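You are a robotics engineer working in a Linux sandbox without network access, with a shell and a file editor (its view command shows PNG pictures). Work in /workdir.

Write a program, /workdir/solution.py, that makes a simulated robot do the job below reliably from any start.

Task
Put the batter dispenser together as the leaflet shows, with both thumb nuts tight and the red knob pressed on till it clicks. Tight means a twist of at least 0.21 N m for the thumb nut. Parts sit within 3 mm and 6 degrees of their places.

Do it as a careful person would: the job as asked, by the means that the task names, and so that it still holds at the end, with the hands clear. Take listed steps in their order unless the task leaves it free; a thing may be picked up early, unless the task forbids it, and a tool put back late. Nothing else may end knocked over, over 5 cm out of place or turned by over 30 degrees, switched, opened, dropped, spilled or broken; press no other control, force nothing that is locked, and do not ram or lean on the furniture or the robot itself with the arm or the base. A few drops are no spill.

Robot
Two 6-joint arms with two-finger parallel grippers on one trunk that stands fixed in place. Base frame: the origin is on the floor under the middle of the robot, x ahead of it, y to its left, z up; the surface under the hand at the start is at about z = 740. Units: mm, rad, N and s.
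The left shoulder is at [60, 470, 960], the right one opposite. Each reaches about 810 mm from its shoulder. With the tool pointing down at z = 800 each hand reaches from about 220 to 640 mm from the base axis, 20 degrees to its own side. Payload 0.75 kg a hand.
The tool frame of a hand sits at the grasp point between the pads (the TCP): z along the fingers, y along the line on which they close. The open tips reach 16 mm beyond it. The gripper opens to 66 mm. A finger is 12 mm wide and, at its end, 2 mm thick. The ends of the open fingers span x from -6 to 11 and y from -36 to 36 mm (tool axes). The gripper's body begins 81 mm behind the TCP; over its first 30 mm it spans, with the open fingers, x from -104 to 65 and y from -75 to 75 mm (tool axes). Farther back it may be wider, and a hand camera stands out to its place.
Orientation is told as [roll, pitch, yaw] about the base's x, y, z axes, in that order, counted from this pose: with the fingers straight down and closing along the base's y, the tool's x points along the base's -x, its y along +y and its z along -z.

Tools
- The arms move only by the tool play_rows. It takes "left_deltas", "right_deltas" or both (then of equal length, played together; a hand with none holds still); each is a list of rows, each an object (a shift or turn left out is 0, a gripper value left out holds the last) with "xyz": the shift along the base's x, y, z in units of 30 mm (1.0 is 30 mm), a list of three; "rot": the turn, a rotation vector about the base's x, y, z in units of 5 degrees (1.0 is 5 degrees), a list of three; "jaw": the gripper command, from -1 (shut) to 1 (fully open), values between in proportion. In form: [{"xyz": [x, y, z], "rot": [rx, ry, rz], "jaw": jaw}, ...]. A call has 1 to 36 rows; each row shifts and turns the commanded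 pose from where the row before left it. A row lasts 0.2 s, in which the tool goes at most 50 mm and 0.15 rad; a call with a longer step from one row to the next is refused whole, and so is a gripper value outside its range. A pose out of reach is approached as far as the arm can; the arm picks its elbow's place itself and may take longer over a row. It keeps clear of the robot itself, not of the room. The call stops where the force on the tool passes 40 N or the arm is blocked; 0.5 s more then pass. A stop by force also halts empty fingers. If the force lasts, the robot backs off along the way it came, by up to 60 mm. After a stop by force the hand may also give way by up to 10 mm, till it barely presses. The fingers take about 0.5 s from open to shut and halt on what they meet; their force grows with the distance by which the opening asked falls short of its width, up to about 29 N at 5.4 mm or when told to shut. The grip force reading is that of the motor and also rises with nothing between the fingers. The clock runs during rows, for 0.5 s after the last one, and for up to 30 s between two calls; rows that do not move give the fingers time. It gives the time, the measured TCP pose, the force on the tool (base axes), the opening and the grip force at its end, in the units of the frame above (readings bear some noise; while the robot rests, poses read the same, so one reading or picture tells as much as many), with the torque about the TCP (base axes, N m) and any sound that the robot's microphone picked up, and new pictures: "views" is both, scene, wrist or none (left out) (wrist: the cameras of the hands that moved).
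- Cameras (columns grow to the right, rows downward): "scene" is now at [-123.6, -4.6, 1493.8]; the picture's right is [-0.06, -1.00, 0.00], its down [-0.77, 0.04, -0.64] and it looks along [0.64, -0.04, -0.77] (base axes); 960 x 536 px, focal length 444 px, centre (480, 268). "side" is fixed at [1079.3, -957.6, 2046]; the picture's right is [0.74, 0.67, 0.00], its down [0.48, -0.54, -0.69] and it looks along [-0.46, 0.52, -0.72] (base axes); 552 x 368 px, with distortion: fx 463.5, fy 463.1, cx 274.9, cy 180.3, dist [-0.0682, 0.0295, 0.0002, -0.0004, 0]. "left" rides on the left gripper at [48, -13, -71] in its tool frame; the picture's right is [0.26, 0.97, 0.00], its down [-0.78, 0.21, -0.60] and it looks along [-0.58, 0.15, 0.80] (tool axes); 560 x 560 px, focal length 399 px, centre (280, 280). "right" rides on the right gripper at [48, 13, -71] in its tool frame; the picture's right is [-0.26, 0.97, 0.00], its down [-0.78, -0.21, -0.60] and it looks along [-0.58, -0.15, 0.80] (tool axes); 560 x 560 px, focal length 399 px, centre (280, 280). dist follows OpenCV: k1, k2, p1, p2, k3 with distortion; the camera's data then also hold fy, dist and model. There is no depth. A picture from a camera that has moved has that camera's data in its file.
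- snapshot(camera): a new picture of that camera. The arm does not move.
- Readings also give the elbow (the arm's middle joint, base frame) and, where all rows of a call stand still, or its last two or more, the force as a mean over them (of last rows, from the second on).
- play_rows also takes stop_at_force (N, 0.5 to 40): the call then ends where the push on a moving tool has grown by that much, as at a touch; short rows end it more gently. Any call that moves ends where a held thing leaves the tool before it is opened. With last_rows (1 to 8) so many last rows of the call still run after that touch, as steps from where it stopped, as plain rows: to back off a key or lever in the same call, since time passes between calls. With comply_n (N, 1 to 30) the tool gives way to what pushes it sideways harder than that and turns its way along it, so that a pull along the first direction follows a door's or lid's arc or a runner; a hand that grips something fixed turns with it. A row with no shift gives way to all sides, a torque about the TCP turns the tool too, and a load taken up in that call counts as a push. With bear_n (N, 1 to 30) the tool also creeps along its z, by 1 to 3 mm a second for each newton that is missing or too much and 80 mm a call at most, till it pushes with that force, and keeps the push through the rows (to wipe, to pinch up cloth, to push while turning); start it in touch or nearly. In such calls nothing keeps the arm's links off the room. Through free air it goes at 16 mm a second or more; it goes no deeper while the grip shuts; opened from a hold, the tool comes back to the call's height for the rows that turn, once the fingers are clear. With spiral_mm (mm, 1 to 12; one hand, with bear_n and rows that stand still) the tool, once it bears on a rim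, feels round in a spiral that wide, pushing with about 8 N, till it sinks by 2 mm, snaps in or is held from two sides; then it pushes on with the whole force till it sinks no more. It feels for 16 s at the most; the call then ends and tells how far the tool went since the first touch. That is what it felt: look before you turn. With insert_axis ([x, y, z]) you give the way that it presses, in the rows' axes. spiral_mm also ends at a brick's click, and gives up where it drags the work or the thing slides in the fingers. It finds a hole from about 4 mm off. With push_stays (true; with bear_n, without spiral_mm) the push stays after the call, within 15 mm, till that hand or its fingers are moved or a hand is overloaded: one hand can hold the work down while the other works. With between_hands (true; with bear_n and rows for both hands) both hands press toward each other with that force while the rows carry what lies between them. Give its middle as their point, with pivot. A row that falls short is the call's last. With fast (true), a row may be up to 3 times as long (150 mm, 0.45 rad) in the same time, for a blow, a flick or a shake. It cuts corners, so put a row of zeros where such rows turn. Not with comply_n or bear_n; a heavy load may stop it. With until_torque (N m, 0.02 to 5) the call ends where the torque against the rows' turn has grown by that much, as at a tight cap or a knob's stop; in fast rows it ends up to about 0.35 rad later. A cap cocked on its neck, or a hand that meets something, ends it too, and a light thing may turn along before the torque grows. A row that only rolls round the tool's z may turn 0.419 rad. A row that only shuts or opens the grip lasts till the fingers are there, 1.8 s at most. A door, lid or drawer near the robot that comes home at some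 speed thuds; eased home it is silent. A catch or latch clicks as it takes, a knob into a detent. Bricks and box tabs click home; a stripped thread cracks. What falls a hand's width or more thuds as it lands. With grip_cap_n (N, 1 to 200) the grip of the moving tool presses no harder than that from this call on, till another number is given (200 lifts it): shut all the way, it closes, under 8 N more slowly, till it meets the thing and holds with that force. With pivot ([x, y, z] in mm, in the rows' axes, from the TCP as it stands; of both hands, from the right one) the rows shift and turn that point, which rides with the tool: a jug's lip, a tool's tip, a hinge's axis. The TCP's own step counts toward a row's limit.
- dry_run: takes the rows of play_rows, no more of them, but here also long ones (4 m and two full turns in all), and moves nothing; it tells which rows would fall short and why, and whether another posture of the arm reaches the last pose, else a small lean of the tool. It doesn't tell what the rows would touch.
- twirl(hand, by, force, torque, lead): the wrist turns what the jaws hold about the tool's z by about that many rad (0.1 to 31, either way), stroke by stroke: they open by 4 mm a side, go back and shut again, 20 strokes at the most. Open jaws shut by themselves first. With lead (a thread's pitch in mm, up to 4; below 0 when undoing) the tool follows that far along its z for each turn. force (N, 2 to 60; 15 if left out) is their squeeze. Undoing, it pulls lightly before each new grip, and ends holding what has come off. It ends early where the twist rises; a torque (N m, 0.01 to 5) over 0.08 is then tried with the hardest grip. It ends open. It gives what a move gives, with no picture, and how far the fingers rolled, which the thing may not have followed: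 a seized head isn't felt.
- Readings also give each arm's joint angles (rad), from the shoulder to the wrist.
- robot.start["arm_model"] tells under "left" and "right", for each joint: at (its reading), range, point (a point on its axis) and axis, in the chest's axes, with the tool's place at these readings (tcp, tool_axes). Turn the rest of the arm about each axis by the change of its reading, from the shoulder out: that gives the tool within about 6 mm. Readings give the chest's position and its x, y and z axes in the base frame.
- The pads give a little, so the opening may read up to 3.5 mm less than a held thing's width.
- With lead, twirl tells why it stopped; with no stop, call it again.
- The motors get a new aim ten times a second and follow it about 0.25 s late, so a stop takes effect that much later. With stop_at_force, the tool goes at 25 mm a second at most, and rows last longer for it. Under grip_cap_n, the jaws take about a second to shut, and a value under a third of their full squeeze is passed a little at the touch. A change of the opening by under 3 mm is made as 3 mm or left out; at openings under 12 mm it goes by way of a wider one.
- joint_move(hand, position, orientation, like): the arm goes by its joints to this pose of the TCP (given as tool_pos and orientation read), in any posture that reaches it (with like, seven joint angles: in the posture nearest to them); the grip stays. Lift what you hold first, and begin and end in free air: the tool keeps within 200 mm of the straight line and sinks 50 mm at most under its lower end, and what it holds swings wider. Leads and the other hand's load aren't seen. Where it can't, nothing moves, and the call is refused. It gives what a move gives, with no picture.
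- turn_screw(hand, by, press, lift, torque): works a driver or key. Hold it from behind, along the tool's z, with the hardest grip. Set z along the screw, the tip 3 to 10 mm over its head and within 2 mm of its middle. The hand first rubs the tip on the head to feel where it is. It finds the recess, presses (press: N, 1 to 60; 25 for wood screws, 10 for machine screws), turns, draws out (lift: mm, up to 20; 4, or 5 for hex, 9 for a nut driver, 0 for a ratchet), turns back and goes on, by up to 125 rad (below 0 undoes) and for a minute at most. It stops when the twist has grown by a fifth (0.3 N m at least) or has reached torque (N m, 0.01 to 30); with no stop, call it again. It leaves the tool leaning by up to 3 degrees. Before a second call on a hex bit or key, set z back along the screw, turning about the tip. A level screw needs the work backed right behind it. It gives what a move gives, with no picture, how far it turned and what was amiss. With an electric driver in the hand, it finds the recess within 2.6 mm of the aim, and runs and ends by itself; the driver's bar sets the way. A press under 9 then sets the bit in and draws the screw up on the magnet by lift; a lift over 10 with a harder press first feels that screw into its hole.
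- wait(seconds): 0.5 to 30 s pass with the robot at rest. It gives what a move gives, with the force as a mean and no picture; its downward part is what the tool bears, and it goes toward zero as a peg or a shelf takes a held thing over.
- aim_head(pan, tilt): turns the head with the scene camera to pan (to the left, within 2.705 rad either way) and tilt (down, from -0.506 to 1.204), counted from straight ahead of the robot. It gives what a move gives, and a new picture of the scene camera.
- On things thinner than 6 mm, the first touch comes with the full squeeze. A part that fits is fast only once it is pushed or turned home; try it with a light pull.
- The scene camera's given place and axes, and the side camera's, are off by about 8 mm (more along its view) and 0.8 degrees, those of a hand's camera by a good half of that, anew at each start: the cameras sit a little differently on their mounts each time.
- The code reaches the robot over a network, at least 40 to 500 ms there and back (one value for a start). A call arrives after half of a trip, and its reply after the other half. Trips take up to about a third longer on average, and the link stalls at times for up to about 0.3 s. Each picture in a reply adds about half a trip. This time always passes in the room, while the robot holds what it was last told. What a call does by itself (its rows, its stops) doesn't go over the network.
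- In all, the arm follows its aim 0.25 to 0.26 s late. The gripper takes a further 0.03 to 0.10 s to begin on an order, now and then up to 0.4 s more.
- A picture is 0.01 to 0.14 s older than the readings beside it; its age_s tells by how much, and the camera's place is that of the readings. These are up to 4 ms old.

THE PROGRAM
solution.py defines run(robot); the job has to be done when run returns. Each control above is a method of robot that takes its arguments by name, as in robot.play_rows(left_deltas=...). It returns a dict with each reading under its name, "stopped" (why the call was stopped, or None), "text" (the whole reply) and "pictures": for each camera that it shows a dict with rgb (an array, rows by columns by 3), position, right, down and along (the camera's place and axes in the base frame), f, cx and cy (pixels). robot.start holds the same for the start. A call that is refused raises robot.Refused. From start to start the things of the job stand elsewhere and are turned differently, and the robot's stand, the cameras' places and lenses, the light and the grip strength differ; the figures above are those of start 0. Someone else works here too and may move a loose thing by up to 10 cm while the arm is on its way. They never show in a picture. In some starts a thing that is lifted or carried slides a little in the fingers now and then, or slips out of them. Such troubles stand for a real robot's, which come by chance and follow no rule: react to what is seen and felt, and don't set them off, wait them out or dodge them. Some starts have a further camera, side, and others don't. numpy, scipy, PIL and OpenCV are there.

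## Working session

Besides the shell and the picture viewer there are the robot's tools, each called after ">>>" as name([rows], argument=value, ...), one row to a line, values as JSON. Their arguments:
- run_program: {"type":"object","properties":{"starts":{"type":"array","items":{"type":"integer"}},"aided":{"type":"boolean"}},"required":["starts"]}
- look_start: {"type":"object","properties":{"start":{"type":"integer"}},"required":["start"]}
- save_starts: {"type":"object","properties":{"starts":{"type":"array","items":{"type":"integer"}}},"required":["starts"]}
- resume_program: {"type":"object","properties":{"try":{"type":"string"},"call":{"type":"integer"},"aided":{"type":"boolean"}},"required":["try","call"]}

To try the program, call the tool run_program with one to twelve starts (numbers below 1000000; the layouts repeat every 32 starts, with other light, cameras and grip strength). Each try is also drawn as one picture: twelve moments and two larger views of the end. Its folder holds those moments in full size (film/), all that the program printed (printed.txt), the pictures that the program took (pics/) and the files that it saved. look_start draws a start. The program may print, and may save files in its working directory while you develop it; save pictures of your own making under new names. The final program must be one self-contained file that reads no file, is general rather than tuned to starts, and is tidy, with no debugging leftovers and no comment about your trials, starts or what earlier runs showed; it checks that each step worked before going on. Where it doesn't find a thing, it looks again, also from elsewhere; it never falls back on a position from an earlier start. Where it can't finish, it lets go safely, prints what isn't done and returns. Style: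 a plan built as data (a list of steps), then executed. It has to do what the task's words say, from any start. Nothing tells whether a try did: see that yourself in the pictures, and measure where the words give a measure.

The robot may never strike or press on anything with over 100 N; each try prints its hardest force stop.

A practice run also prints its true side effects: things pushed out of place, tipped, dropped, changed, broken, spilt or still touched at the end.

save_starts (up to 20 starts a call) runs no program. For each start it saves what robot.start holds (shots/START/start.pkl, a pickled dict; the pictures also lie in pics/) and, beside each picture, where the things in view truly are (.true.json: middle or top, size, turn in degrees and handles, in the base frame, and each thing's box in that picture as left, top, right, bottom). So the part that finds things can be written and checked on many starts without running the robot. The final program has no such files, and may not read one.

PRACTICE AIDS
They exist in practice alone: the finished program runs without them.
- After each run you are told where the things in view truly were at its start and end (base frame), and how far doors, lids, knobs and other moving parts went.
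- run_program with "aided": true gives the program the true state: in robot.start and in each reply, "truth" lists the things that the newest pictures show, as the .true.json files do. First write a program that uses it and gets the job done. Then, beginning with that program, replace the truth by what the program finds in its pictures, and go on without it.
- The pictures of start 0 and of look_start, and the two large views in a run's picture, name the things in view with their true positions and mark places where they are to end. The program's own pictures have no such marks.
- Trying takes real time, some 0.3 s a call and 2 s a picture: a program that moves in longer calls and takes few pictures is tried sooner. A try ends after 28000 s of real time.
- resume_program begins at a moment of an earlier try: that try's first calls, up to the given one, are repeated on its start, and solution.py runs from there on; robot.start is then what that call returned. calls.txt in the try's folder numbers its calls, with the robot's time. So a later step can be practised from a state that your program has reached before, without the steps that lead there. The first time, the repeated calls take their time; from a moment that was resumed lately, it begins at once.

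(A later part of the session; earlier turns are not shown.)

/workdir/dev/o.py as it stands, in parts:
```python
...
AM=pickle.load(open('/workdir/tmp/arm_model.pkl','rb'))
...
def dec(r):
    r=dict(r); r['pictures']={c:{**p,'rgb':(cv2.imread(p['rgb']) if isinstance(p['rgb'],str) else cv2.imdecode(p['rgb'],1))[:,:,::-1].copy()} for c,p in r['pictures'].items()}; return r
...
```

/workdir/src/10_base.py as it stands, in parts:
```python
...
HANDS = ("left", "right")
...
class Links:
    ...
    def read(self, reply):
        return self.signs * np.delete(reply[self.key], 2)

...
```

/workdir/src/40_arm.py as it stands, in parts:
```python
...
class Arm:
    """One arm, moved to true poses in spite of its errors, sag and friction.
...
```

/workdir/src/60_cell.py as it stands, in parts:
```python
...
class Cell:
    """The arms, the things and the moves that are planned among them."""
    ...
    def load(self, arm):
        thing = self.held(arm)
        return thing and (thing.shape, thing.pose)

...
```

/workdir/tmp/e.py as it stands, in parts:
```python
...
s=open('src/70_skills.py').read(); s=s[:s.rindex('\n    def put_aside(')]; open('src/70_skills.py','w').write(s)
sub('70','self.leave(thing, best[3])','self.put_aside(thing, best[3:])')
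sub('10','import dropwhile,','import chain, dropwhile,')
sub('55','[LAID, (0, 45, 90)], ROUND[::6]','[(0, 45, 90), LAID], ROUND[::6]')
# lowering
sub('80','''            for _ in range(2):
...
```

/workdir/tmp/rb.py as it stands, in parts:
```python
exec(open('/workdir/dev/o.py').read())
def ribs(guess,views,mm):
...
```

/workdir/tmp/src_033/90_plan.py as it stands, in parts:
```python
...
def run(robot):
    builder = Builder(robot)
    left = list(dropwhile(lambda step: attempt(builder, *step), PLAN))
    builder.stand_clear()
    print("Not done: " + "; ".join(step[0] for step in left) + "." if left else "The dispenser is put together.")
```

```bash
cd /workdir && awk -F'[][]' '$2>=818' runs/034_start78/notes.txt | grep -v "maybe" | cut -c1-150
```

```text
[818] refit base 1 [-0.24  0.09  0.07 -0.01 -0.03  0.09] [0.51 0.47 0.2  0.13 0.13 0.31] 0.54 154
[818] refit nut 1.7 [-0.35 -0.53 -0.78 -2.83 -0.11  0.  ] [0.2  0.18 0.13 0.76 0.72 5.41] 0.53 568
[818]   lined [-0.08  0.03  0.08  0.02 -0.02  0.05] [-0.35 -0.59 -0.03  0.27 -0.04  0.  ] [0.22 0.14 0.46 0.46 0.5  3.18]
[818] sits nut True [-0.08 -1.75 -1.   -2.56 -0.1  -0.14]
[818] DONE set the first thumb nut on
[818] stroke left 9 30.0
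[824] turn 26.0 120.43 0.14 [ 0.32  0.42 -0.15] 
[831] turn 26.0 121.1 0.14 [-0.19  0.11  0.01] 
[836] turn 26.2 121.51 0.14 [ 0.31  0.46 -0.15] 
[843] turn 26.2 121.25 0.14 [0.03 0.14 0.03] 
[848] turn 26.2 122.37 0.14 [-0.22 -0.04  0.11] 
[853] turn 26.2 121.96 0.14 [ 0.08  0.49 -0.11] 
[858] turn 26.4 122.4 0.14 [ 0.21  0.34 -0.08] 
[865] turn 26.4 123.12 0.14 [-0.21 -0.1   0.1 ] 
[872] turn 26.6 125.46 0.14 [-0.32 -0.03  0.14] 
[877] turn 26.4 126.03 0.14 [-0.27  0.    0.21] 
[886] refit base 1 [ 0.19 -0.04  0.28  0.   -0.01  0.02] [0.51 0.61 0.26 0.13 0.13 0.31] 0.57 148
[886] refit nut 1.7 [-1.4  -2.06  1.21  0.67  0.27  0.  ] [0.2  0.16 0.15 0.76 0.8  5.41] 0.61 567
[886]   lined [ 0.12 -0.48 -0.5   0.02  0.02 -0.05] [ 0.41 -0.07 -0.94 -0.26  0.02  0.  ] [0.3  0.16 0.37 0.5  0.52 3.18]
[886] sits nut True [-1.26 -1.46 -3.63  0.39  0.28  0.05]
[886] stroke left 9 30.0
[893] turn 26.8 122.89 0.14 [-0.23  0.04  0.14] 
[898] turn 26.8 123.39 0.14 [-0.2  -0.08  0.13] 
[905] turn 26.8 123.75 0.14 [ 0.12  0.25 -0.12] 
[910] turn 26.8 123.89 0.14 [-0.31 -0.28  0.17] 
[915] turn 26.8 124.71 0.14 [ 0.02  0.35 -0.18] 
[920] turn 26.8 124.0 0.14 [ 0.32  0.31 -0.08] 
[926] turn 26.6 124.39 0.14 [-0.2  -0.44  0.16] 
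[933] turn 26.2 117.32 0.14 [ 0.31  0.28 -0.21] stopped in row 22 (left hand): the torque grew by the amount
[940] turn 26.2 29.7 0.25 [0.13 0.4  0.44] 
[946] turn 26.8 60.62 0.14 [-0.27 -0.12 -0.11] stopped in row 13 (left hand): the torque grew by the amount
[952] turn 26.8 28.68 0.25 [0.12 0.37 0.53] 
[957] turn 26.4 30.03 0.14 [-0.51 -0.05 -0.26] stopped in row 8 (left hand): the torque grew by the amount 
[963] turn 26.4 1.57 0.25 [-0.1  -0.42 -0.1 ] stopped in row 4 (left hand): the torque grew by the amount 
[970] turn 26.4 1.04 0.14 [-0.48 -0.11 -0.24] stopped in row 3 (left hand): the torque grew by the amount 
[976] turn 26.4 29.06 0.25 [-0.13 -0.1   0.17] 
[985] refit base 4 [ 3.31  1.99  0.21 -0.02  0.01 -1.29] [0.6  0.7  0.27 0.14 0.14 0.53] 0.56 143
[985] refit nut 1.7 [-0.94 -5.22 -1.34 -7.79 -0.14  0.04] [0.21 0.18 0.16 0.76 1.08 5.37] 0.53 476
[985]   lined [-0.16 -0.47 -0.44  0.02  0.01 -0.02] [ 0.05 -0.09 -0.37  0.97  1.09 -0.15] [0.34 0.17 0.35 0.81 0.7  3.16]
[985] sits nut True [-0.93 -5.75 -7.42 -6.83  0.95 -0.01]
[985] TROUBLE the nut is not to be seen on its stud
[997] refit base 2 [-0.   -3.12 -2.59 -0.03 -0.07 -0.55] [0.24 0.28 0.16 0.1  0.09 0.18] 0.7 556
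[997] stroke left 9 40.0
[1003] turn 26.2 1.7 0.14 [-0.33 -0.1  -0.16] stopped in row 3 (left hand): the torque grew by the amount 
[1010] turn 26.2 29.22 0.25 [0.24 0.05 0.31] 
[1016] turn 26.0 2.02 0.14 [-0.39  0.   -0.23] stopped in row 3 (left hand): the torque grew by the amount 
[1022] turn 26.2 1.83 0.25 [-0.07 -0.22 -0.09] stopped in row 4 (left hand): the torque grew by the amount 
[1027] turn 26.2 4.02 0.14 [-0.24 -0.25 -0.32] stopped in row 3 (left hand): the torque grew by the amount 
[1032] turn 26.2 5.38 0.25 [-0.18 -0.22 -0.12] stopped in row 6 (left hand): the torque grew by the amount 
[1041] refit base 4 [-0.26  3.38  0.12 -0.01  0.   -0.37] [0.64 0.75 0.46 0.15 0.15 0.49] 0.41 138
[1041] TROUBLE the base is not where it was
[1052] refit base 2 [ 0.16 -0.51 -0.45 -0.04  0.01 -0.33] [0.26 0.26 0.19 0.1  0.1  0.17] 0.7 560
[1052] stroke left 8 30.0
[1059] turn 26.2 5.52 0.14 [-0.46 -0.16 -0.38] stopped in row 3 (left hand): the torque grew by the amount 
[1065] turn 26.6 5.03 0.25 [-0.22 -0.42 -0.16] stopped in row 6 (left hand): the torque grew by the amount 
[1070] turn 26.6 9.32 0.14 [-0.42 -0.14 -0.33] stopped in row 3 (left hand): the torque grew by the amount 
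[1076] turn 26.8 30.36 0.25 [ 0.37 -0.11  0.16] 
[1081] turn 26.2 2.82 0.14 [-0.46 -0.1  -0.2 ] stopped in row 3 (left hand): the torque grew by the amount 
[1088] turn 26.2 1.43 0.25 [-0.17 -0.45 -0.07] stopped in row 3 (left hand): the torque grew by the amount 
[1097] refit base 4 [ 1.75  4.97  0.07 -0.03  0.01 -0.16] [0.61 0.72 0.5  0.15 0.15 0.48] 0.36 156
[1097] TROUBLE the base is not where it was
[1109] refit base 2 [ 0.44 -0.5   0.12 -0.03 -0.03  0.08] [0.26 0.27 0.17 0.1  0.1  0.18] 0.74 509
[1109] stroke left 8 30.0
[1124] refit nut 1 [ 1.09 -0.72  0.21  0.41  0.11 -0.  ] [0.13 0.11 0.1  0.62 0.59 3.18] 0.74 427
[1124] TROUBLE the fingers missed the nut
[1133] refit base 2 [ 0.49  1.11  0.28 -0.04 -0.02 -0.57] [0.32 0.29 0.26 0.1  0.11 0.17] 0.74 387
[1133] stroke left 9 40.0
[1148] refit nut 1 [ 1.61 -3.32 -0.25  0.75  0.7   0.  ] [0.16 0.12 0.11 0.58 0.6  3.18] 0.76 365
[1148] TROUBLE the fingers missed the nut
[1159] refit base 2 [ 0.32 -0.8   0.1   0.03 -0.01 -1.07] [0.26 0.27 0.21 0.1  0.1  0.18] 0.68 519
[1159] stroke left 8 30.0
[1175] refit nut 1 [-0.34  0.45  0.12  0.89  0.71  0.  ] [0.12 0.11 0.12 0.66 0.67 3.18] 0.67 504
[1175] TROUBLE the fingers missed the nut
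```

```bash
cd /workdir && cat tmp/cl.py; python3 tmp/cl.py 034_start78 1084 1120 | cut -c1-260
```

```text
import pickle,numpy as np,sys
np.set_printoptions(suppress=True,precision=1,linewidth=220)
L=pickle.load(open(f'/workdir/runs/{sys.argv[1]}/log.pkl','rb'))
for c in range(int(sys.argv[2]),int(sys.argv[3])+1):
    r=L[c]; kw=r['kw']; h='left' if 'left_deltas' in kw or kw.get('camera')=='left' else 'right'
    rows=kw.get(h+'_deltas',[]); x=sum((np.array(w.get('xyz',[0,0,0]))*30 for w in rows),np.zeros(3)); t=sum((np.array(w.get('rot',[0,0,0]))*5 for w in rows),np.zeros(3))
    print(c,r['control'][:4],h[0],len(rows),x,t,[round(w['jaw']*33+33) for w in rows if 'jaw' in w],'->',np.array(r[h+'_tool_pos']),np.degrees(r[h+'_orientation']),r[h+'_gripper_width'],np.array(r[h+'_force']),str(r.get('stopped'))[:70], 'OUT' if 'out of reach' in r['text'] else '')
1084 play l 6 [-0.6 -0.3  7.2] [-0.6 -0.4  0. ] [] -> [575.4 129.  928.3] [ -2.6 -33.   29.2] 44.3 [-0.6  0.9 -2.2] None 
1085 play l 5 [-0.1 -0.4  1.8] [-0.  -0.  -0.2] [] -> [574.6 129.3 930.2] [ -2.8 -33.1  29.1] 44.3 [ 13.2 -11.2   2.1] None 
1086 play l 5 [ 0.5 -0.5 -3.6] [ 0.3  0.3 -0.1] [] -> [575.4 128.3 931.2] [ -2.4 -32.9  28.8] 44.3 [-1.9  2.5 -1.3] None 
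1087 play l 3 [0. 0. 0.] [0. 0. 0.] [0] -> [575.3 128.3 931.4] [ -2.4 -33.   28.7] 26.2 [-2.7  2.6  0.6] None 
1088 play l 25 [  6.4 -10.3  16.3] [  1.5  -0.5 -31.9] [] -> [575.5 128.1 931.4] [ -2.5 -32.6  27.3] 26.2 [-14.3  13.6   0.7] stopped in row 3 (left hand): the torque grew by the amount asked; the 
1089 play l 3 [0. 0. 0.] [0. 0. 0.] [44] -> [575.8 127.7 931.8] [ -2.5 -32.6  27.1] 44.3 [ 3.6 -3.8  1.5] None 
1090 play l 6 [-0.1  0.1 -2.2] [ 0.1 -0.4  1.6] [] -> [575.8 127.2 923.9] [ -1.7 -33.1  28. ] 44.3 [ 11.5 -10.9   0.9] None 
1091 play l 9 [-14.1  11.6  32.6] [ 0.2  0.3 -0.1] [] -> [561.2 136.9 950.1] [ -0.9 -32.7  27.1] 44.3 [ 16.2 -15.    0.6] None 
1092 snap l 0 [0. 0. 0.] [0. 0. 0.] [] -> [561.2 136.9 950.1] [ -0.9 -32.7  27.1] 44.3 [ 16.2 -15.    0.6] None 
1093 play r 22 [155.7 386.4  85.7] [ 13.2 -16.6  44.8] [66] -> [ 459.1  -18.2 1101.5] [ -0.1 -31.6  58.6] 65.9 [10.  11.   5.2] None 
1094 snap r 0 [0. 0. 0.] [0. 0. 0.] [] -> [ 459.1  -18.2 1101.5] [ -0.1 -31.6  58.6] 65.9 [10.  11.   5.2] None 
1095 play r 15 [111.5 -11.4 -95. ] [29.  -6.1 27.6] [66] -> [ 567.8  -30.  1004.9] [ -0.5 -60.5  88.3] 65.9 [2.9 1.3 0.2] None 
1096 play r 9 [ -0.5  42.8 -47.7] [-0.3  0.4 -0.1] [66] -> [567.   10.5 957.2] [  0.5 -60.1  87. ] 65.9 [-10.3  -5.9  -2.2] None 
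1097 snap r 0 [0. 0. 0.] [0. 0. 0.] [] -> [567.   10.5 957.2] [  0.5 -60.1  87. ] 65.9 [-10.3  -5.9  -2.2] None 
1098 play l 7 [-14.9   7.6  41.7] [-2.1 -1.2 -1.1] [] -> [ 548.4  146.8 1002.7] [ -4.5 -33.   28.4] 44.3 [ 6.5 -6.7  2.2] None 
1099 play l 20 [-286.1  271.8  246.7] [  7.7  20.7 -45.6] [] -> [ 261.9  417.9 1264.2] [  4.  -14.2 -20.8] 44.3 [ 1.2 -0.2  3.6] None 
1100 play r 7 [-1.4 -0.5 21.9] [0.1 0.  0.1] [] -> [566.4  10.3 977.7] [  0.  -60.1  87.7] 65.9 [11.1  5.2  0.5] None 
1101 play r 25 [-268.3 -417.5   31.9] [-45.1  30.9 -67.8] [] -> [ 297.3 -407.4 1028.6] [ -0.3 -12.1  14. ] 65.9 [-0.2 -1.   0.8] None 
1102 play l 23 [ 213.7 -200.  -365.7] [ -9.   -1.3 -21.6] [66] -> [474.8 219.9 889.6] [ -3.3 -18.3 -40.7] 65.9 [ 3.1 -1.6 -1. ] None 
1103 snap l 0 [0. 0. 0.] [0. 0. 0.] [] -> [474.8 219.9 889.6] [ -3.3 -18.3 -40.7] 65.9 [ 3.1 -1.6 -1. ] None 
1104 play l 9 [-10.3  17.6  78.5] [-0.1 -0.4 -0.1] [66] -> [463.3 238.2 966.7] [ -3.3 -18.5 -40.5] 65.9 [-1.2  1.4 -1.6] None 
1105 play l 18 [ -65.1 -207.9  -60.1] [11.6  5.9 59.7] [66] -> [399.4  30.2 900.1] [  3.7 -11.9  17.8] 65.9 [  9.1 -13.7   0.9] None 
1106 snap l 0 [0. 0. 0.] [0. 0. 0.] [] -> [399.4  30.2 900.1] [  3.7 -11.9  17.8] 65.9 [  9.1 -13.7   0.9] None 
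1107 play l 9 [-15.2   4.1  64.7] [-0.2  0.5  0.5] [66] -> [385.7  31.9 958.7] [  4.4 -11.5  18.2] 65.9 [  6.9 -12.1  -1. ] None 
1108 play l 28 [137.6 187.1 -18.6] [  -5.9   -2.5 -118.3] [66] -> [522.1 220.  950.2] [   6.5  -13.1 -100.5] 65.9 [-1.2  0.2 -1.7] None 
1109 snap l 0 [0. 0. 0.] [0. 0. 0.] [] -> [522.1 220.  950.2] [   6.5  -13.1 -100.5] 65.9 [-1.2  0.2 -1.7] None 
1110 play l 30 [  8.7 -87.4  13. ] [ -4.3 -24.9 124.6] [44] -> [531.4 132.8 960.1] [  1.  -30.2  27.9] 44.1 [ 8.6 -7.8  2.5] None 
1111 play l 8 [  9.8   8.3 -14.5] [-1.4 -4.  -1.2] [44] -> [541.3 140.9 938.5] [ -1.9 -32.9  28.1] 44.1 [ 11.4 -11.7  -1.3] None 
1112 play l 10 [ 26.5   8.9 -15.1] [ 0.7 -1.3  1.9] [] -> [556.  135.3 943.7] [ -3.4 -34.5  28.9] 42.9 [-10.1   2.7   8.1] None 
1113 play l 8 [ 6.9  1.6 -7.5] [ 0.   0.4 -0.2] [] -> [561.3 130.3 944.4] [ -4.6 -34.7  29.1] 43.1 [-13.8   4.7  11.6] None 
1114 play l 7 [ 5.   1.1 -5.4] [0.2 0.6 0. ] [] -> [564.3 127.7 945. ] [ -4.8 -34.6  28.9] 43.1 [-15.4   6.6  13.5] None 
1115 play l 3 [0. 0. 0.] [0. 0. 0.] [0] -> [561.9 123.3 943.3] [ -5.2 -34.5  28.6] 0.0 [-14.2   2.6  12.8] None 
1116 play l 3 [0. 0. 0.] [0. 0. 0.] [44] -> [564.6 128.9 945. ] [ -5.  -34.6  29.2] 43.3 [-3.9 -5.5 18.6] None 
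1117 play l 7 [-9.7  8.4 35.5] [-1.1 -1.5  0.3] [] -> [568.7 160.6 951.9] [ -4.  -34.2  31.5] 44.5 [-2.3  4.  -4.2] None 
1118 play l 9 [-10.2 -19.    7.1] [  2.6   0.4 -11.8] [66] -> [560.2 142.1 961.2] [ -1.5 -34.8  18. ] 65.9 [ 2.3 -1.7 -0.3] None 
1119 snap l 0 [0. 0. 0.] [0. 0. 0.] [] -> [560.2 142.1 961.2] [ -1.5 -34.8  18. ] 65.9 [ 2.3 -1.7 -0.3] None 
1120 play l 8 [-19.   12.1  32.4] [ 0.2  0.  -1.9] [66] -> [541.  153.4 996.6] [ -1.4 -35.   16.1] 65.9 [-0.8  0.9 -1.2] None 
```

```bash
cd /workdir && awk -F'[][]' '$2>=520 && $2<=640' runs/034_start37/notes.txt | grep -v "maybe" | cut -c1-150; cat dev/o.py
```

```text
[522] turn 26.5 121.18 0.14 [-0.36  0.12  0.24] 
[529] turn 26.3 120.82 0.14 [-0.23  0.03  0.16] 
[534] turn 26.3 121.8 0.14 [-0.12  0.21 -0.01] 
[539] turn 26.3 8.86 0.14 [-0.36 -0.21 -0.13] stopped in row 3 (left hand): the torque grew by the amount 
[545] turn 26.8 29.55 0.25 [-0.14  0.24  0.01] 
[550] turn 26.8 8.88 0.14 [-0.27 -0.32 -0.17] stopped in row 3 (left hand): the torque grew by the amount 
[555] turn 26.8 29.15 0.25 [-0.06  0.07  0.12] 
[560] turn 26.8 122.4 0.14 [-0.28 -0.05  0.21] 
[565] turn 26.5 122.54 0.14 [-0.01  0.04  0.05] 
[570] turn 26.0 121.69 0.14 [ 0.07  0.18 -0.08] 
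[584] refit nut 4 [19.9   2.44 -0.27  0.83  0.02 -0.  ] [ 0.13  0.13  0.12  0.63  0.7  12.73] 0.74 548
[584] TROUBLE the fingers missed the nut
[595] refit base 6 [ 9.33  2.86  1.22  0.01 -0.   -7.07] [0.24 0.22 0.16 0.09 0.09 0.17] 0.74 565
[595] stroke left 8 30.0
[602] turn 26.5 103.82 0.14 [ 0.12  0.38 -0.03] 
[609] turn 26.5 33.65 0.14 [-0.03  0.04 -0.02] stopped in row 7 (left hand): the torque grew by the amount 
[614] turn 26.5 27.19 0.25 [0.37 0.25 0.63] 
[619] turn 26.5 2.54 0.14 [-0.46 -0.14 -0.19] stopped in row 3 (left hand): the torque grew by the amount 
[626] turn 26.5 2.2 0.25 [-0.34 -0.22 -0.04] stopped in row 4 (left hand): the torque grew by the amount 
[632] turn 26.5 2.68 0.14 [-0.44 -0.08 -0.13] stopped in row 3 (left hand): the torque grew by the amount 
[638] turn 26.5 28.14 0.25 [-0.31 -0.3   0.28] 
import os; os.environ['OMP_NUM_THREADS']='1'; os.environ['OPENBLAS_NUM_THREADS']='1'
import glob,pickle,time,sys
for f in sorted(glob.glob('/workdir/src/*.py')): exec(compile(open(f).read(),f,'exec'))
np.set_printoptions(suppress=True,precision=2,linewidth=200)
AM=pickle.load(open('/workdir/tmp/arm_model.pkl','rb'))
def load(run):
    run=run if '/' in run else sorted(glob.glob(f'/workdir/runs/{run}*'))[-1]
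    L=pickle.load(open(run+'/log.pkl','rb')); F={c:sorted(glob.glob(f'{run}/pics/*_{c}.png'),key=lambda f:int(f.split('/')[-1].split('_')[0])) for c in('left','right','scene','side')}
    for r in L:
        for c,p in r['pictures'].items():
            if isinstance(p['rgb'],int): p['rgb']=F[c][p['rgb']]
    return L
def dec(r):
    r=dict(r); r['pictures']={c:{**p,'rgb':(cv2.imread(p['rgb']) if isinstance(p['rgb'],str) else cv2.imdecode(p['rgb'],1))[:,:,::-1].copy()} for c,p in r['pictures'].items()}; return r
class Dummy:
    def __init__(s,r): s.start={'arm_model':AM,**r}
ERR={1:[[-0.25,-0.25,-0.22,-1.41,-3.58,2.99,-2.85,-1.36,2.45,0.02,0.31,0.08],[-0.41,-0.34,0.22,-0.98,-0.75,1.71,-3.5,0.86,-0.87,0.33,0.41,0.01]],
22:[[0.01,0.14,0.52,0.58,0.23,0.33,-2.53,2.28,2.49,-0.25,0.16,-0.01],[0.65,0.17,0.35,-0.91,-0.72,-1.2,-1.38,-2.24,-0.13,0.35,-0.09,-0.01]]}
def views_of(L,arms,pick=lambda i,r:i>0):
    out=[]
    for i,r in enumerate(L):
        for a in arms:
            if a.name in r.get('pictures',{}) and pick(i,r):
                v=View(dec(r),a); v.n=i; out.append(v)
    return out
def draw(v,items,held=(),at=None,r=None,n=400,count=200,gamma=.75,edges=False,holder=None,others=()):
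    im=(255*(v.rgb[:,:,::-1]/255.)**gamma).astype(np.uint8)
    if edges:
        v.edge_distance(np.zeros((1,2)),np.ones((1,2))); im[v.distances.min(0)==0]=(0,255,0)
    if at is None: M=np.array([[-560/n,0,559.5],[0,-560/n,559.5]])
    else:
        at=np.array(at,float); u=v.project(at); s=r*v.f/norm(v.eye-at); up=v.project(at+[0,0,5])-u; a=np.arctan2(up[0],-up[1]); c,sn=np.cos(a),np.sin(a); k=2*s/n
        M=np.array([[c*k,-sn*k,0],[sn*k,c*k,0]]); M[:,2]=u-M[:,:2]@[n/2,n/2]
    im=cv2.warpAffine(im,M,(n,n),flags=cv2.INTER_CUBIC|cv2.WARP_INVERSE_MAP); Mi=cv2.invertAffineTransform(M)
    for its,h,col in((items,False,(255,0,255)),(held,True,(0,255,0))):
        for sh,T in its:
            for u in Sight(v,Guess(sh,T,[1]*6,arm=(holder or v.arm) if h else None),count,others).pixels(T)[0]: cv2.circle(im,tuple(np.round((Mi@[*u,1])*16).astype(int)),9,col,-1,cv2.LINE_AA,4)
    cv2.putText(im,f"{getattr(v,'n','')}{v.arm.name[0]}",(3,14),0,.5,(0,255,0),1)
    return im
def sheet(ims,cols=4,out='/workdir/tmp/m.png'):
    ims=list(ims); H=max(i.shape[0] for i in ims); W=max(i.shape[1] for i in ims)
    ims=[cv2.copyMakeBorder(i,0,H-i.shape[0],0,W-i.shape[1],0) for i in ims]
    while len(ims)%cols: ims.append(np.zeros_like(ims[0]))
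    cv2.imwrite(out,np.vstack([np.hstack(ims[i:i+cols]) for i in range(0,len(ims),cols)]))
def near(views,p,n,m=20): p=np.array(p,float); return sorted([v for v in views if v.shows(v.project(p[None]),m)[0]],key=lambda v:norm(v.eye-p))[:n]
def show(T): return np.r_[T[:3,3],yaw_of(T),tilt_of(T)]
```

```bash
cd /workdir && grep -n -A6 "def restart" tmp/src_033/40_arm.py; cat tmp/st.py; python3 - <<'E'
import pickle
L=pickle.load(open('/workdir/runs/034_start78/log.pkl','rb'))
print(L[1088]['text'][:1500]); print(L[1088].keys()); print(L[574]['text'][:900])
E
python3 tmp/cl.py 034_start78 926 984 | cut -c1-200
```

```text
111:    def restart(self):
112-        """After a stop the robot takes its measured pose as the command."""
113-        self.aim, self.lag[:6] = self.q, 0
114-        self.doubt[:6] = self.doubt[:, :6] = 0
115-        self.doubt[:6, :6] = np.diag(self.OFFSET_SPREAD ** 2)
116-
117-    def follow(self, waypoints, step=30.0, **options):
import pickle,numpy as np,sys,glob
np.set_printoptions(suppress=True,precision=1,linewidth=220)
for run in sorted(glob.glob(f'/workdir/runs/{sys.argv[1]}*')):
  L=pickle.load(open(f'{run}/log.pkl','rb')); print(run)
  for c,r in enumerate(L):
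    if r['control']=='play_rows' and r.get('stopped'):
        h='left' if 'left_deltas' in r['kw'] else 'right'
        for d in range(c+1,min(c+4,len(L))):
            rows=L[d]['kw'].get(h+'_deltas',[]); x=sum((np.array(w.get('xyz',[0,0,0]))*30 for w in rows),np.zeros(3))
            if abs(x).sum()>0:
                print(c,h[0],r['stopped'][8:60],'cmd',x,'got',np.array(L[d][h+'_tool_pos'])-r[h+'_tool_pos']); break
time: 2983.6
left_tool_pos: [575.5, 128.1, 931.4]
left_orientation: [-0.044, -0.569, 0.476]
left_force: [-14.3, 13.6, 0.7]
left_wrist_torque: [-0.17, -0.45, -0.07]
left_gripper_width: 26.2
left_finger_force: 33.2
left_joint angles: [0.745, 0.857, 0.0, 0.752, -0.531, 1.311, 1.288]
left_elbow: [255.0, 290.0, 1111.1]
right_tool_pos: [299.7, -406.3, 1030.3]
right_orientation: [-0.005, -0.208, 0.241]
right_force: [0.3, 0.0, 0.3]
right_wrist_torque: [-0.01, -0.01, 0.01]
right_gripper_width: 65.9
right_finger_force: 0.0
right_joint angles: [0.269, -0.501, 0.0, 2.159, -0.012, 1.278, 0.03]
right_elbow: [-29.1, -493.9, 1252.2]
left joints allow a turn about the tool's z of: [4.189, -1.745]
chest position: [0.1, 0.1, 960.0]
chest axes: [[1.0, 0.0, -0.0001], [0.0, 1.0, 0.0], [0.0001, 0.0, 1.0]]
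stopped in row 3 (left hand): the torque grew by the amount asked; the commanded pose is now the measured one
dict_keys(['stopped', 'text', 'time', 'left_tool_pos', 'left_orientation', 'left_force', 'left_wrist_torque', 'left_gripper_width', 'left_finger_force', 'left_joint angles', 'left_elbow', 'right_tool_pos', 'right_orientation', 'right_force', 'right_wrist_torque', 'right_gripper_width', 'right_finger_force', 'right_joint angles', 'right_elbow', "left joints allow a turn about the tool's z of", 'chest position', 'chest axes', 'stopped in row 3 (left hand)', 'truth', 'control', 'kw', 'pictures'])
time: 1549.6
left_tool_pos: [501.5, 91.3, 958.9]
left_orientation: [-0.234, -0.037, 0.81]
left_force: [-12.4, 12.8, -3.2]
left_wrist_torque: [-0.3, -0.23, -0.02]
left_gripper_width: 25.3
left_finger_force: 32.9
left_joint angles: [0.717, 0.681, 0.0, 0.897, -0.024, 1.328, 1.525]
left_elbow: [236.9, 315.0, 1156.0]
left hand out of reach, approached as far as the arm can: row 16 (row 16: the arm would meet the other arm; short by 4.0 mm and 0.017 rad)
right_tool_pos: [467.8, -7.6, 942.8]
right_orientation: [-0.016, -0.293, 1.277]
right_force: [2.1, 1.0, 0.3]
right_wrist_torque: [0.21, 0.02, -0.04]
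right_gripper_width: 65.5
right_finger_force: 0.1
right_joint angles: [0.812, 0.843, 0.0, 0.663, 0.119, 1.367, -0.475]
right_elbow: [242.0, -279.0, 1115.0]
left joints allow a turn about the tool's z of: [2.094, -1.396]
chest position: [0.0, 0.1, 960.0]
chest axes: [[1.0, 0.0, 0.0], [0.0, 1.0, 0.0
926 play l 28 [ 0.8  5.  -7.8] [   8.9    1.1 -123.3] [] -> [570.8 138.2 923.2] [  0.5 -27.5 -94.3] 26.2 [-16.1   6.1  -2.8] None 
927 play l 3 [0. 0. 0.] [0. 0. 0.] [44] -> [571.4 136.8 926.1] [  0.7 -28.  -94.4] 44.3 [12.9 -6.4  2. ] None 
928 play l 29 [-0.7 -5.   8.9] [ -9.6  -1.6 123.4] [] -> [571.4 132.3 943.4] [ -3.5 -33.1  31.8] 44.3 [-14.   13.1  -2.6] None 
929 play l 6 [-1.1 -1.3 -8.2] [ 0.4  0.4 -0.4] [] -> [569.4 131.6 929.9] [ -2.5 -32.9  30.9] 44.3 [-10.2  10.5  -3.1] None 
930 play l 6 [0.8 0.5 6.2] [-0.2 -0.4  0. ] [] -> [570.  130.9 931.9] [ -2.6 -33.   30.6] 44.3 [ 12.2 -11.5   2.4] None 
931 play l 5 [0.2 0.3 0.8] [-0.  -0.   0.1] [] -> [569.8 131.3 931.6] [ -2.7 -32.8  30.8] 44.3 [ 6.4 -5.1 -0.4] None 
932 play l 3 [0. 0. 0.] [0. 0. 0.] [0] -> [569.5 130.9 931.8] [ -2.7 -32.9  30.7] 26.2 [ 9.1 -7.3  0.5] None 
933 play l 28 [  0.7   4.2 -10.6] [   9.4    0.8 -124.8] [] -> [575.1 133.8 921.2] [ -0.4 -28.6 -87.1] 26.2 [16.7 -7.5  6.2] stopped in row 22 (left hand): the torque grew by the amount asked; th 
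934 play l 3 [0. 0. 0.] [0. 0. 0.] [44] -> [577.6 136.2 920.8] [ -0.4 -28.7 -86.2] 44.1 [17.7 -6.3  4.6] None 
935 play l 27 [-7.2 -2.1 10. ] [ -7.9  -0.4 122.6] [] -> [567.9 131.6 933.4] [ -5.9 -31.   38.7] 44.3 [-7.3  8.5 -1.3] None 
936 play l 10 [ 3.3 -0.7  5.1] [ 3.4 -0.6 -5.6] [] -> [570.6 130.6 932.8] [ -2.5 -33.2  31.3] 44.3 [ 11.  -11.    1.6] None 
937 play l 5 [0.4 1.  1.6] [-0.2 -0.  -0.2] [] -> [570.7 131.3 931.2] [ -2.3 -33.   31.1] 44.3 [ 0.2  0.  -3.5] None 
938 play l 5 [-0.1  0.2  1.3] [-0.1 -0.1 -0.1] [] -> [570.4 130.8 931. ] [ -2.6 -33.   30.9] 44.3 [ 14.8 -15.7   0.7] None 
939 play l 3 [0. 0. 0.] [0. 0. 0.] [0] -> [570.5 130.4 931.5] [ -3.5 -32.6  32.1] 26.2 [-8.1  8.5 -2.1] None 
940 play l 26 [ 7.9 -5.   2.8] [  3.7   0.2 -30.8] [] -> [575.6 125.  929.9] [ -0.1 -31.7   0.5] 26.2 [ 10.6 -10.5  -0.7] None 
941 play l 3 [0. 0. 0.] [0. 0. 0.] [44] -> [577.8 127.1 931.5] [  1.  -31.9  -1.7] 44.3 [ 8.8 -8.4 -1.7] None 
942 play l 12 [-7.8  5.  -4.7] [-2.6 -1.  31. ] [] -> [570.9 131.9 938.3] [ -2.9 -33.   31.4] 44.3 [-7.4  7.1 -1.4] None 
943 play l 5 [-0.5 -0.7  0.3] [-0.2 -0.2 -0.3] [] -> [571.4 130.6 935.6] [ -3.3 -33.   31.2] 44.3 [10.6 -9.9  2.1] None 
944 play l 5 [-0.7  0.6 -0.4] [0.2 0.1 0.1] [] -> [570.4 132.3 933. ] [ -2.6 -33.1  31.1] 44.3 [-3.   3.  -3.7] None 
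945 play l 3 [0. 0. 0.] [0. 0. 0.] [0] -> [569.9 130.9 933.1] [ -2.8 -33.1  31. ] 26.8 [ 9.1 -8.   0.6] None 
946 play l 28 [  0.4   6.5 -15.9] [  11.6    3.4 -121.7] [] -> [577.9 126.8 929. ] [  1.3 -29.6 -31.8] 26.2 [-6.8  4.7  0.4] stopped in row 13 (left hand): the torque grew by the amount asked; th 
947 play l 3 [0. 0. 0.] [0. 0. 0.] [44] -> [578.2 127.2 929.2] [  1.5 -29.6 -31.7] 44.3 [-8.4  6.  -2.5] None 
948 play l 18 [-17.1   9.5   1.2] [-7.3 -2.4 62.1] [] -> [559.4 133.2 931.1] [ -5.2 -33.   33.8] 44.5 [-10.7   9.8  -3.2] None 
949 play l 7 [7.5 1.2 2. ] [ 1.7  1.2 -1.3] [] -> [566.9 134.5 931.5] [ -2.7 -32.8  31.2] 44.3 [-0.6  0.8 -0.7] None 
950 play l 6 [ 2.  -2.8  2.9] [ 0.  -0.2 -0.1] [] -> [570.  132.2 936.2] [ -2.6 -33.   31.1] 44.3 [-10.7   9.7  -2.8] None 
951 play l 3 [0. 0. 0.] [0. 0. 0.] [0] -> [569.9 130.9 936.7] [ -2.7 -33.   31. ] 26.8 [ 2.7 -3.3  0.5] None 
952 play l 25 [ 3.3 -3.4  0.4] [  3.3   0.8 -31. ] [] -> [573.2 127.7 934.2] [ -1.2 -32.4   1.1] 26.2 [ 12.3 -11.5   3.8] None 
953 play l 3 [0. 0. 0.] [0. 0. 0.] [44] -> [573.1 128.5 934.1] [  0.2 -32.3  -1.4] 44.3 [-0.3 -0.7 -1. ] None 
954 play l 12 [-3.2  3.5 -1.1] [-2.6 -1.6 31. ] [] -> [570.7 134.3 930.7] [ -2.4 -33.   31.1] 44.3 [ 9.8 -9.1  2.3] None 
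955 play l 6 [-0.8 -2.6  4.1] [-0.2 -0.2 -0.4] [] -> [569.6 131.1 935.5] [ -2.6 -33.   30.8] 44.3 [ 9.3 -9.4  2.2] None 
956 play l 3 [0. 0. 0.] [0. 0. 0.] [0] -> [569.6 129.9 935.3] [ -2.9 -33.   30.7] 26.4 [10.  -9.9  1.5] None 
957 play l 28 [ -2.5   5.7 -16.6] [  12.4    5.2 -120.5] [] -> [572.1 127.5 934.1] [ -0.7 -31.5  -0.8] 26.2 [-11.4  10.3   0.4] stopped in row 8 (left hand): the torque grew by the amount asked; the 
958 play l 3 [0. 0. 0.] [0. 0. 0.] [44] -> [572.6 127.6 935.2] [ -0.6 -31.6  -0.9] 44.3 [-9.5  7.5 -2.1] None 
959 play l 12 [-5.6  6.8 -0.9] [-3.1 -2.1 31.2] [] -> [567.5 133.8 930.9] [ -4.2 -33.2  32.2] 44.3 [-3.2  3.4 -2.8] None 
960 play l 6 [ 0.6 -1.8  3.4] [ 0.8  0.9 -0.3] [] -> [567.2 132.4 936.7] [ -2.8 -32.8  31.3] 44.3 [-10.    9.8  -2.9] None 
961 play l 5 [ 2.8 -0.4 -0.5] [-0.1 -0.3 -0.2] [] -> [570.3 130.9 935.8] [ -3.2 -33.1  31.4] 44.3 [ 1.9 -0.9  0.9] None 
962 play l 3 [0. 0. 0.] [0. 0. 0.] [0] -> [570.2 130.3 936. ] [ -3.2 -33.1  31.2] 26.4 [ 0.5 -1.2 -0.1] None 
963 play l 25 [ 2.3 -3.4  1.2] [  3.7   0.6 -30.6] [] -> [571.2 129.1 935.7] [ -3.8 -32.7  29.9] 26.2 [-13.8  12.7   0.3] stopped in row 4 (left hand): the torque grew by the amount asked; the 
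964 play l 3 [0. 0. 0.] [0. 0. 0.] [44] -> [570.9 130.1 937.8] [ -3.6 -32.7  29.9] 44.3 [-12.7  11.   -1.9] None 
965 play l 6 [-1.2  3.  -2.2] [0.9 0.2 1.9] [] -> [569.8 132.4 933.3] [ -2.  -33.1  30.7] 44.3 [-8.6  8.4 -2.2] None 
966 play l 5 [0.7 0.2 4. ] [-0.6 -0.4 -0.1] [] -> [570.7 132.5 929.6] [ -2.2 -33.   30.6] 44.3 [-1.7  1.4 -3.4] None 
967 play l 6 [-0.6 -0.7  3. ] [-0.2 -0.2  0. ] [] -> [570.8 131.9 939.9] [ -3.3 -33.1  31.5] 44.3 [-0.2  0.8 -1.3] None 
968 play l 6 [-0.1 -0.2 -6.1] [ 0.4  0.4 -0.1] [] -> [570.3 131.6 933.1] [ -2.7 -33.1  30.8] 44.3 [ 8.3 -8.7  2.3] None 
969 play l 3 [0. 0. 0.] [0. 0. 0.] [0] -> [570.1 130.8 933. ] [ -2.7 -33.   30.7] 26.4 [-4.9  5.4 -0.2] None 
970 play l 28 [ -1.2   3.9 -14.1] [  13.     4.5 -118.9] [] -> [570.6 129.7 933.1] [ -3.6 -32.6  30.1] 26.4 [-12.2  13.5  -0.6] stopped in row 3 (left hand): the torque grew by the amount asked; the 
971 play l 3 [0. 0. 0.] [0. 0. 0.] [44] -> [571.  131.4 936.9] [ -3.1 -33.1  30.3] 44.5 [-13.2  13.5  -2.2] None 
972 play l 5 [-2.7 -0.4 -0.8] [0.1 0.6 1.3] [] -> [567.3 130.2 932.4] [ -2.2 -32.7  31.1] 44.5 [-10.5  11.6  -2.9] None 
973 play l 5 [3.4 3.2 6.5] [ 0.2 -1.  -0.2] [] -> [571.4 132.1 932.5] [ -2.3 -33.5  30.6] 44.5 [ 2.9 -2.5 -2.1] None 
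974 play l 5 [-0.9 -0.5  1.4] [-0.5  0.2  0.1] [] -> [570.  131.6 937.3] [ -2.6 -33.   31.1] 44.5 [-6.5  6.7 -3.6] None 
975 play l 3 [0. 0. 0.] [0. 0. 0.] [0] -> [570.2 130.2 937.4] [ -2.9 -33.1  31.1] 26.4 [ 11.8 -11.7   1.9] None 
976 play l 25 [ 2.5 -3.6 -3.9] [  4.    0.4 -30.8] [] -> [572.8 126.6 935.6] [ -0.2 -32.9   0.1] 26.2 [ 1.4 -2.5 -0.5] None 
977 play l 3 [0. 0. 0.] [0. 0. 0.] [44] -> [573.  126.8 935.7] [  0.8 -32.9  -1.6] 44.3 [ 5.8 -5.   1.2] None 
978 play l 12 [-2.5  3.6 -0.9] [-3.1 -1.  30.8] [] -> [570.2 132.1 934.7] [ -2.7 -33.1  30.9] 44.3 [-1.2  2.1 -1.3] None 
979 play l 9 [-6.4  5.4 42.7] [-0.2  0.2  0.6] [] -> [565.6 136.1 967.8] [ -1.5 -32.6  30.7] 44.3 [ 17.1 -17.    2.2] None 
980 snap l 0 [0. 0. 0.] [0. 0. 0.] [] -> [565.6 136.1 967.8] [ -1.5 -32.6  30.7] 44.3 [ 17.1 -17.    2.2] None 
981 play r 22 [153.4 389.4  86.1] [ 13.1 -16.5  44.4] [66] -> [ 455.1  -14.8 1104.8] [  0.  -31.9  58.5] 65.9 [8.2 8.3 6. ] None 
982 snap r 0 [0. 0. 0.] [0. 0. 0.] [] -> [ 455.1  -14.8 1104.8] [  0.  -31.9  58.5] 65.9 [8.2 8.3 6. ] None 
983 play r 15 [108.4 -10.6 -96.7] [28.7 -5.7 27.8] [66] -> [ 563.   -27.4 1003.6] [ -0.4 -60.   88.2] 65.9 [6.5 3.1 0. ] None 
984 play r 9 [ -1.5  44.9 -42.9] [0.1 0.3 0.1] [66] -> [560.   17.6 961.2] [  0.2 -60.3  87.7] 65.9 [10.7  6.6  0.6] None 
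```

```bash
cd /workdir && cp -r src tmp/src_034 && cat > dev/replay.py <<'E'
"""python3 dev/replay.py RUN SRCDIR : replays logged replies through the program; dumps lag per call to tmp/replay_RUN.pkl"""
import os,sys; os.environ['OMP_NUM_THREADS']='1'; os.environ['OPENBLAS_NUM_THREADS']='1'
exec(open('/workdir/dev/o.py').read().replace('/workdir/src/',sys.argv[2]+'/'))
L=load(sys.argv[1]); OUT=[]; PL=[]
class Done(BaseException): pass
class Replay:
    class Refused(Exception): pass
    def __init__(s): s.start={'arm_model':AM,**dec(L[0])}; s.i=0
    def __getattr__(s,name):
        def call(**kw):
            s.i+=1
            if s.i>=len(L) or L[s.i]['control']!=name: print('diverged',s.i); raise Done
            for h in HANDS:
                a,b=kw.get(h+'_deltas'),L[s.i]['kw'].get(h+'_deltas')
                if (a is None)!=(b is None) or a and (len(a)!=len(b) or abs(np.subtract(a[0].get('xyz',0),b[0].get('xyz',0))).max()>.05): print('diverged',s.i); raise Done
            OUT.append((s.i,[(a.lag.copy(),a.aim.copy()) for a in C[0].arms]))
            return dec(L[s.i])
        return call
C=[]; _i=Cell.__init__
def hook(s,r): _i(s,r); C.append(s)
Cell.__init__=hook
_p=Arm.play
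def play(s,path,opening=None,pressing=False,**o):
    i=R.i; ok=_p(s,path,opening,pressing,**o); PL.append((i,R.i,s.name,np.array(path),pressing,ok,s.lag.copy())); return ok
Arm.play=play
def show(T): return 0
R=Replay()
try: run(R)
except Done: pass
pickle.dump((OUT,PL),open(f'/workdir/tmp/replay_{sys.argv[1]}.pkl','wb'))
E
(timeout 570 python3 dev/replay.py 034_start78 /workdir/tmp/src_034 > tmp/r1.txt 2>&1 & timeout 570 python3 dev/replay.py 034_start37 /workdir/tmp/src_034 > tmp/r2.txt 2>&1; wait); cat tmp/r1.txt tmp/r2.txt
```

```text
Trying to stand the valve rod in the funnel: the base is not where it was.
Trying to put the red ring on the rod: the rod is not where it was.
Trying to lay the bar over the rod and the studs: the base is not where it was.
Trying to lay the bar over the rod and the studs: the bar has shifted.
Trying to lay the bar over the rod and the studs: the base is not where it was.
Trying to set the first thumb nut on: the base is not where it was.
Trying to tighten the first thumb nut: the nut is not to be seen on its stud.
Trying to tighten the first thumb nut: the base is not where it was.
Trying to tighten the first thumb nut: the base is not where it was.
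Trying to tighten the first thumb nut: the fingers missed the nut.
Trying to tighten the first thumb nut: the fingers missed the nut.
Trying to tighten the first thumb nut: the fingers missed the nut.
Not done: tighten the first thumb nut; set the second thumb nut on; tighten the second thumb nut; set the red knob on the rod; press the knob till it clicks.
Trying to tighten the first thumb nut: the fingers missed the nut.
The dispenser is put together.
```

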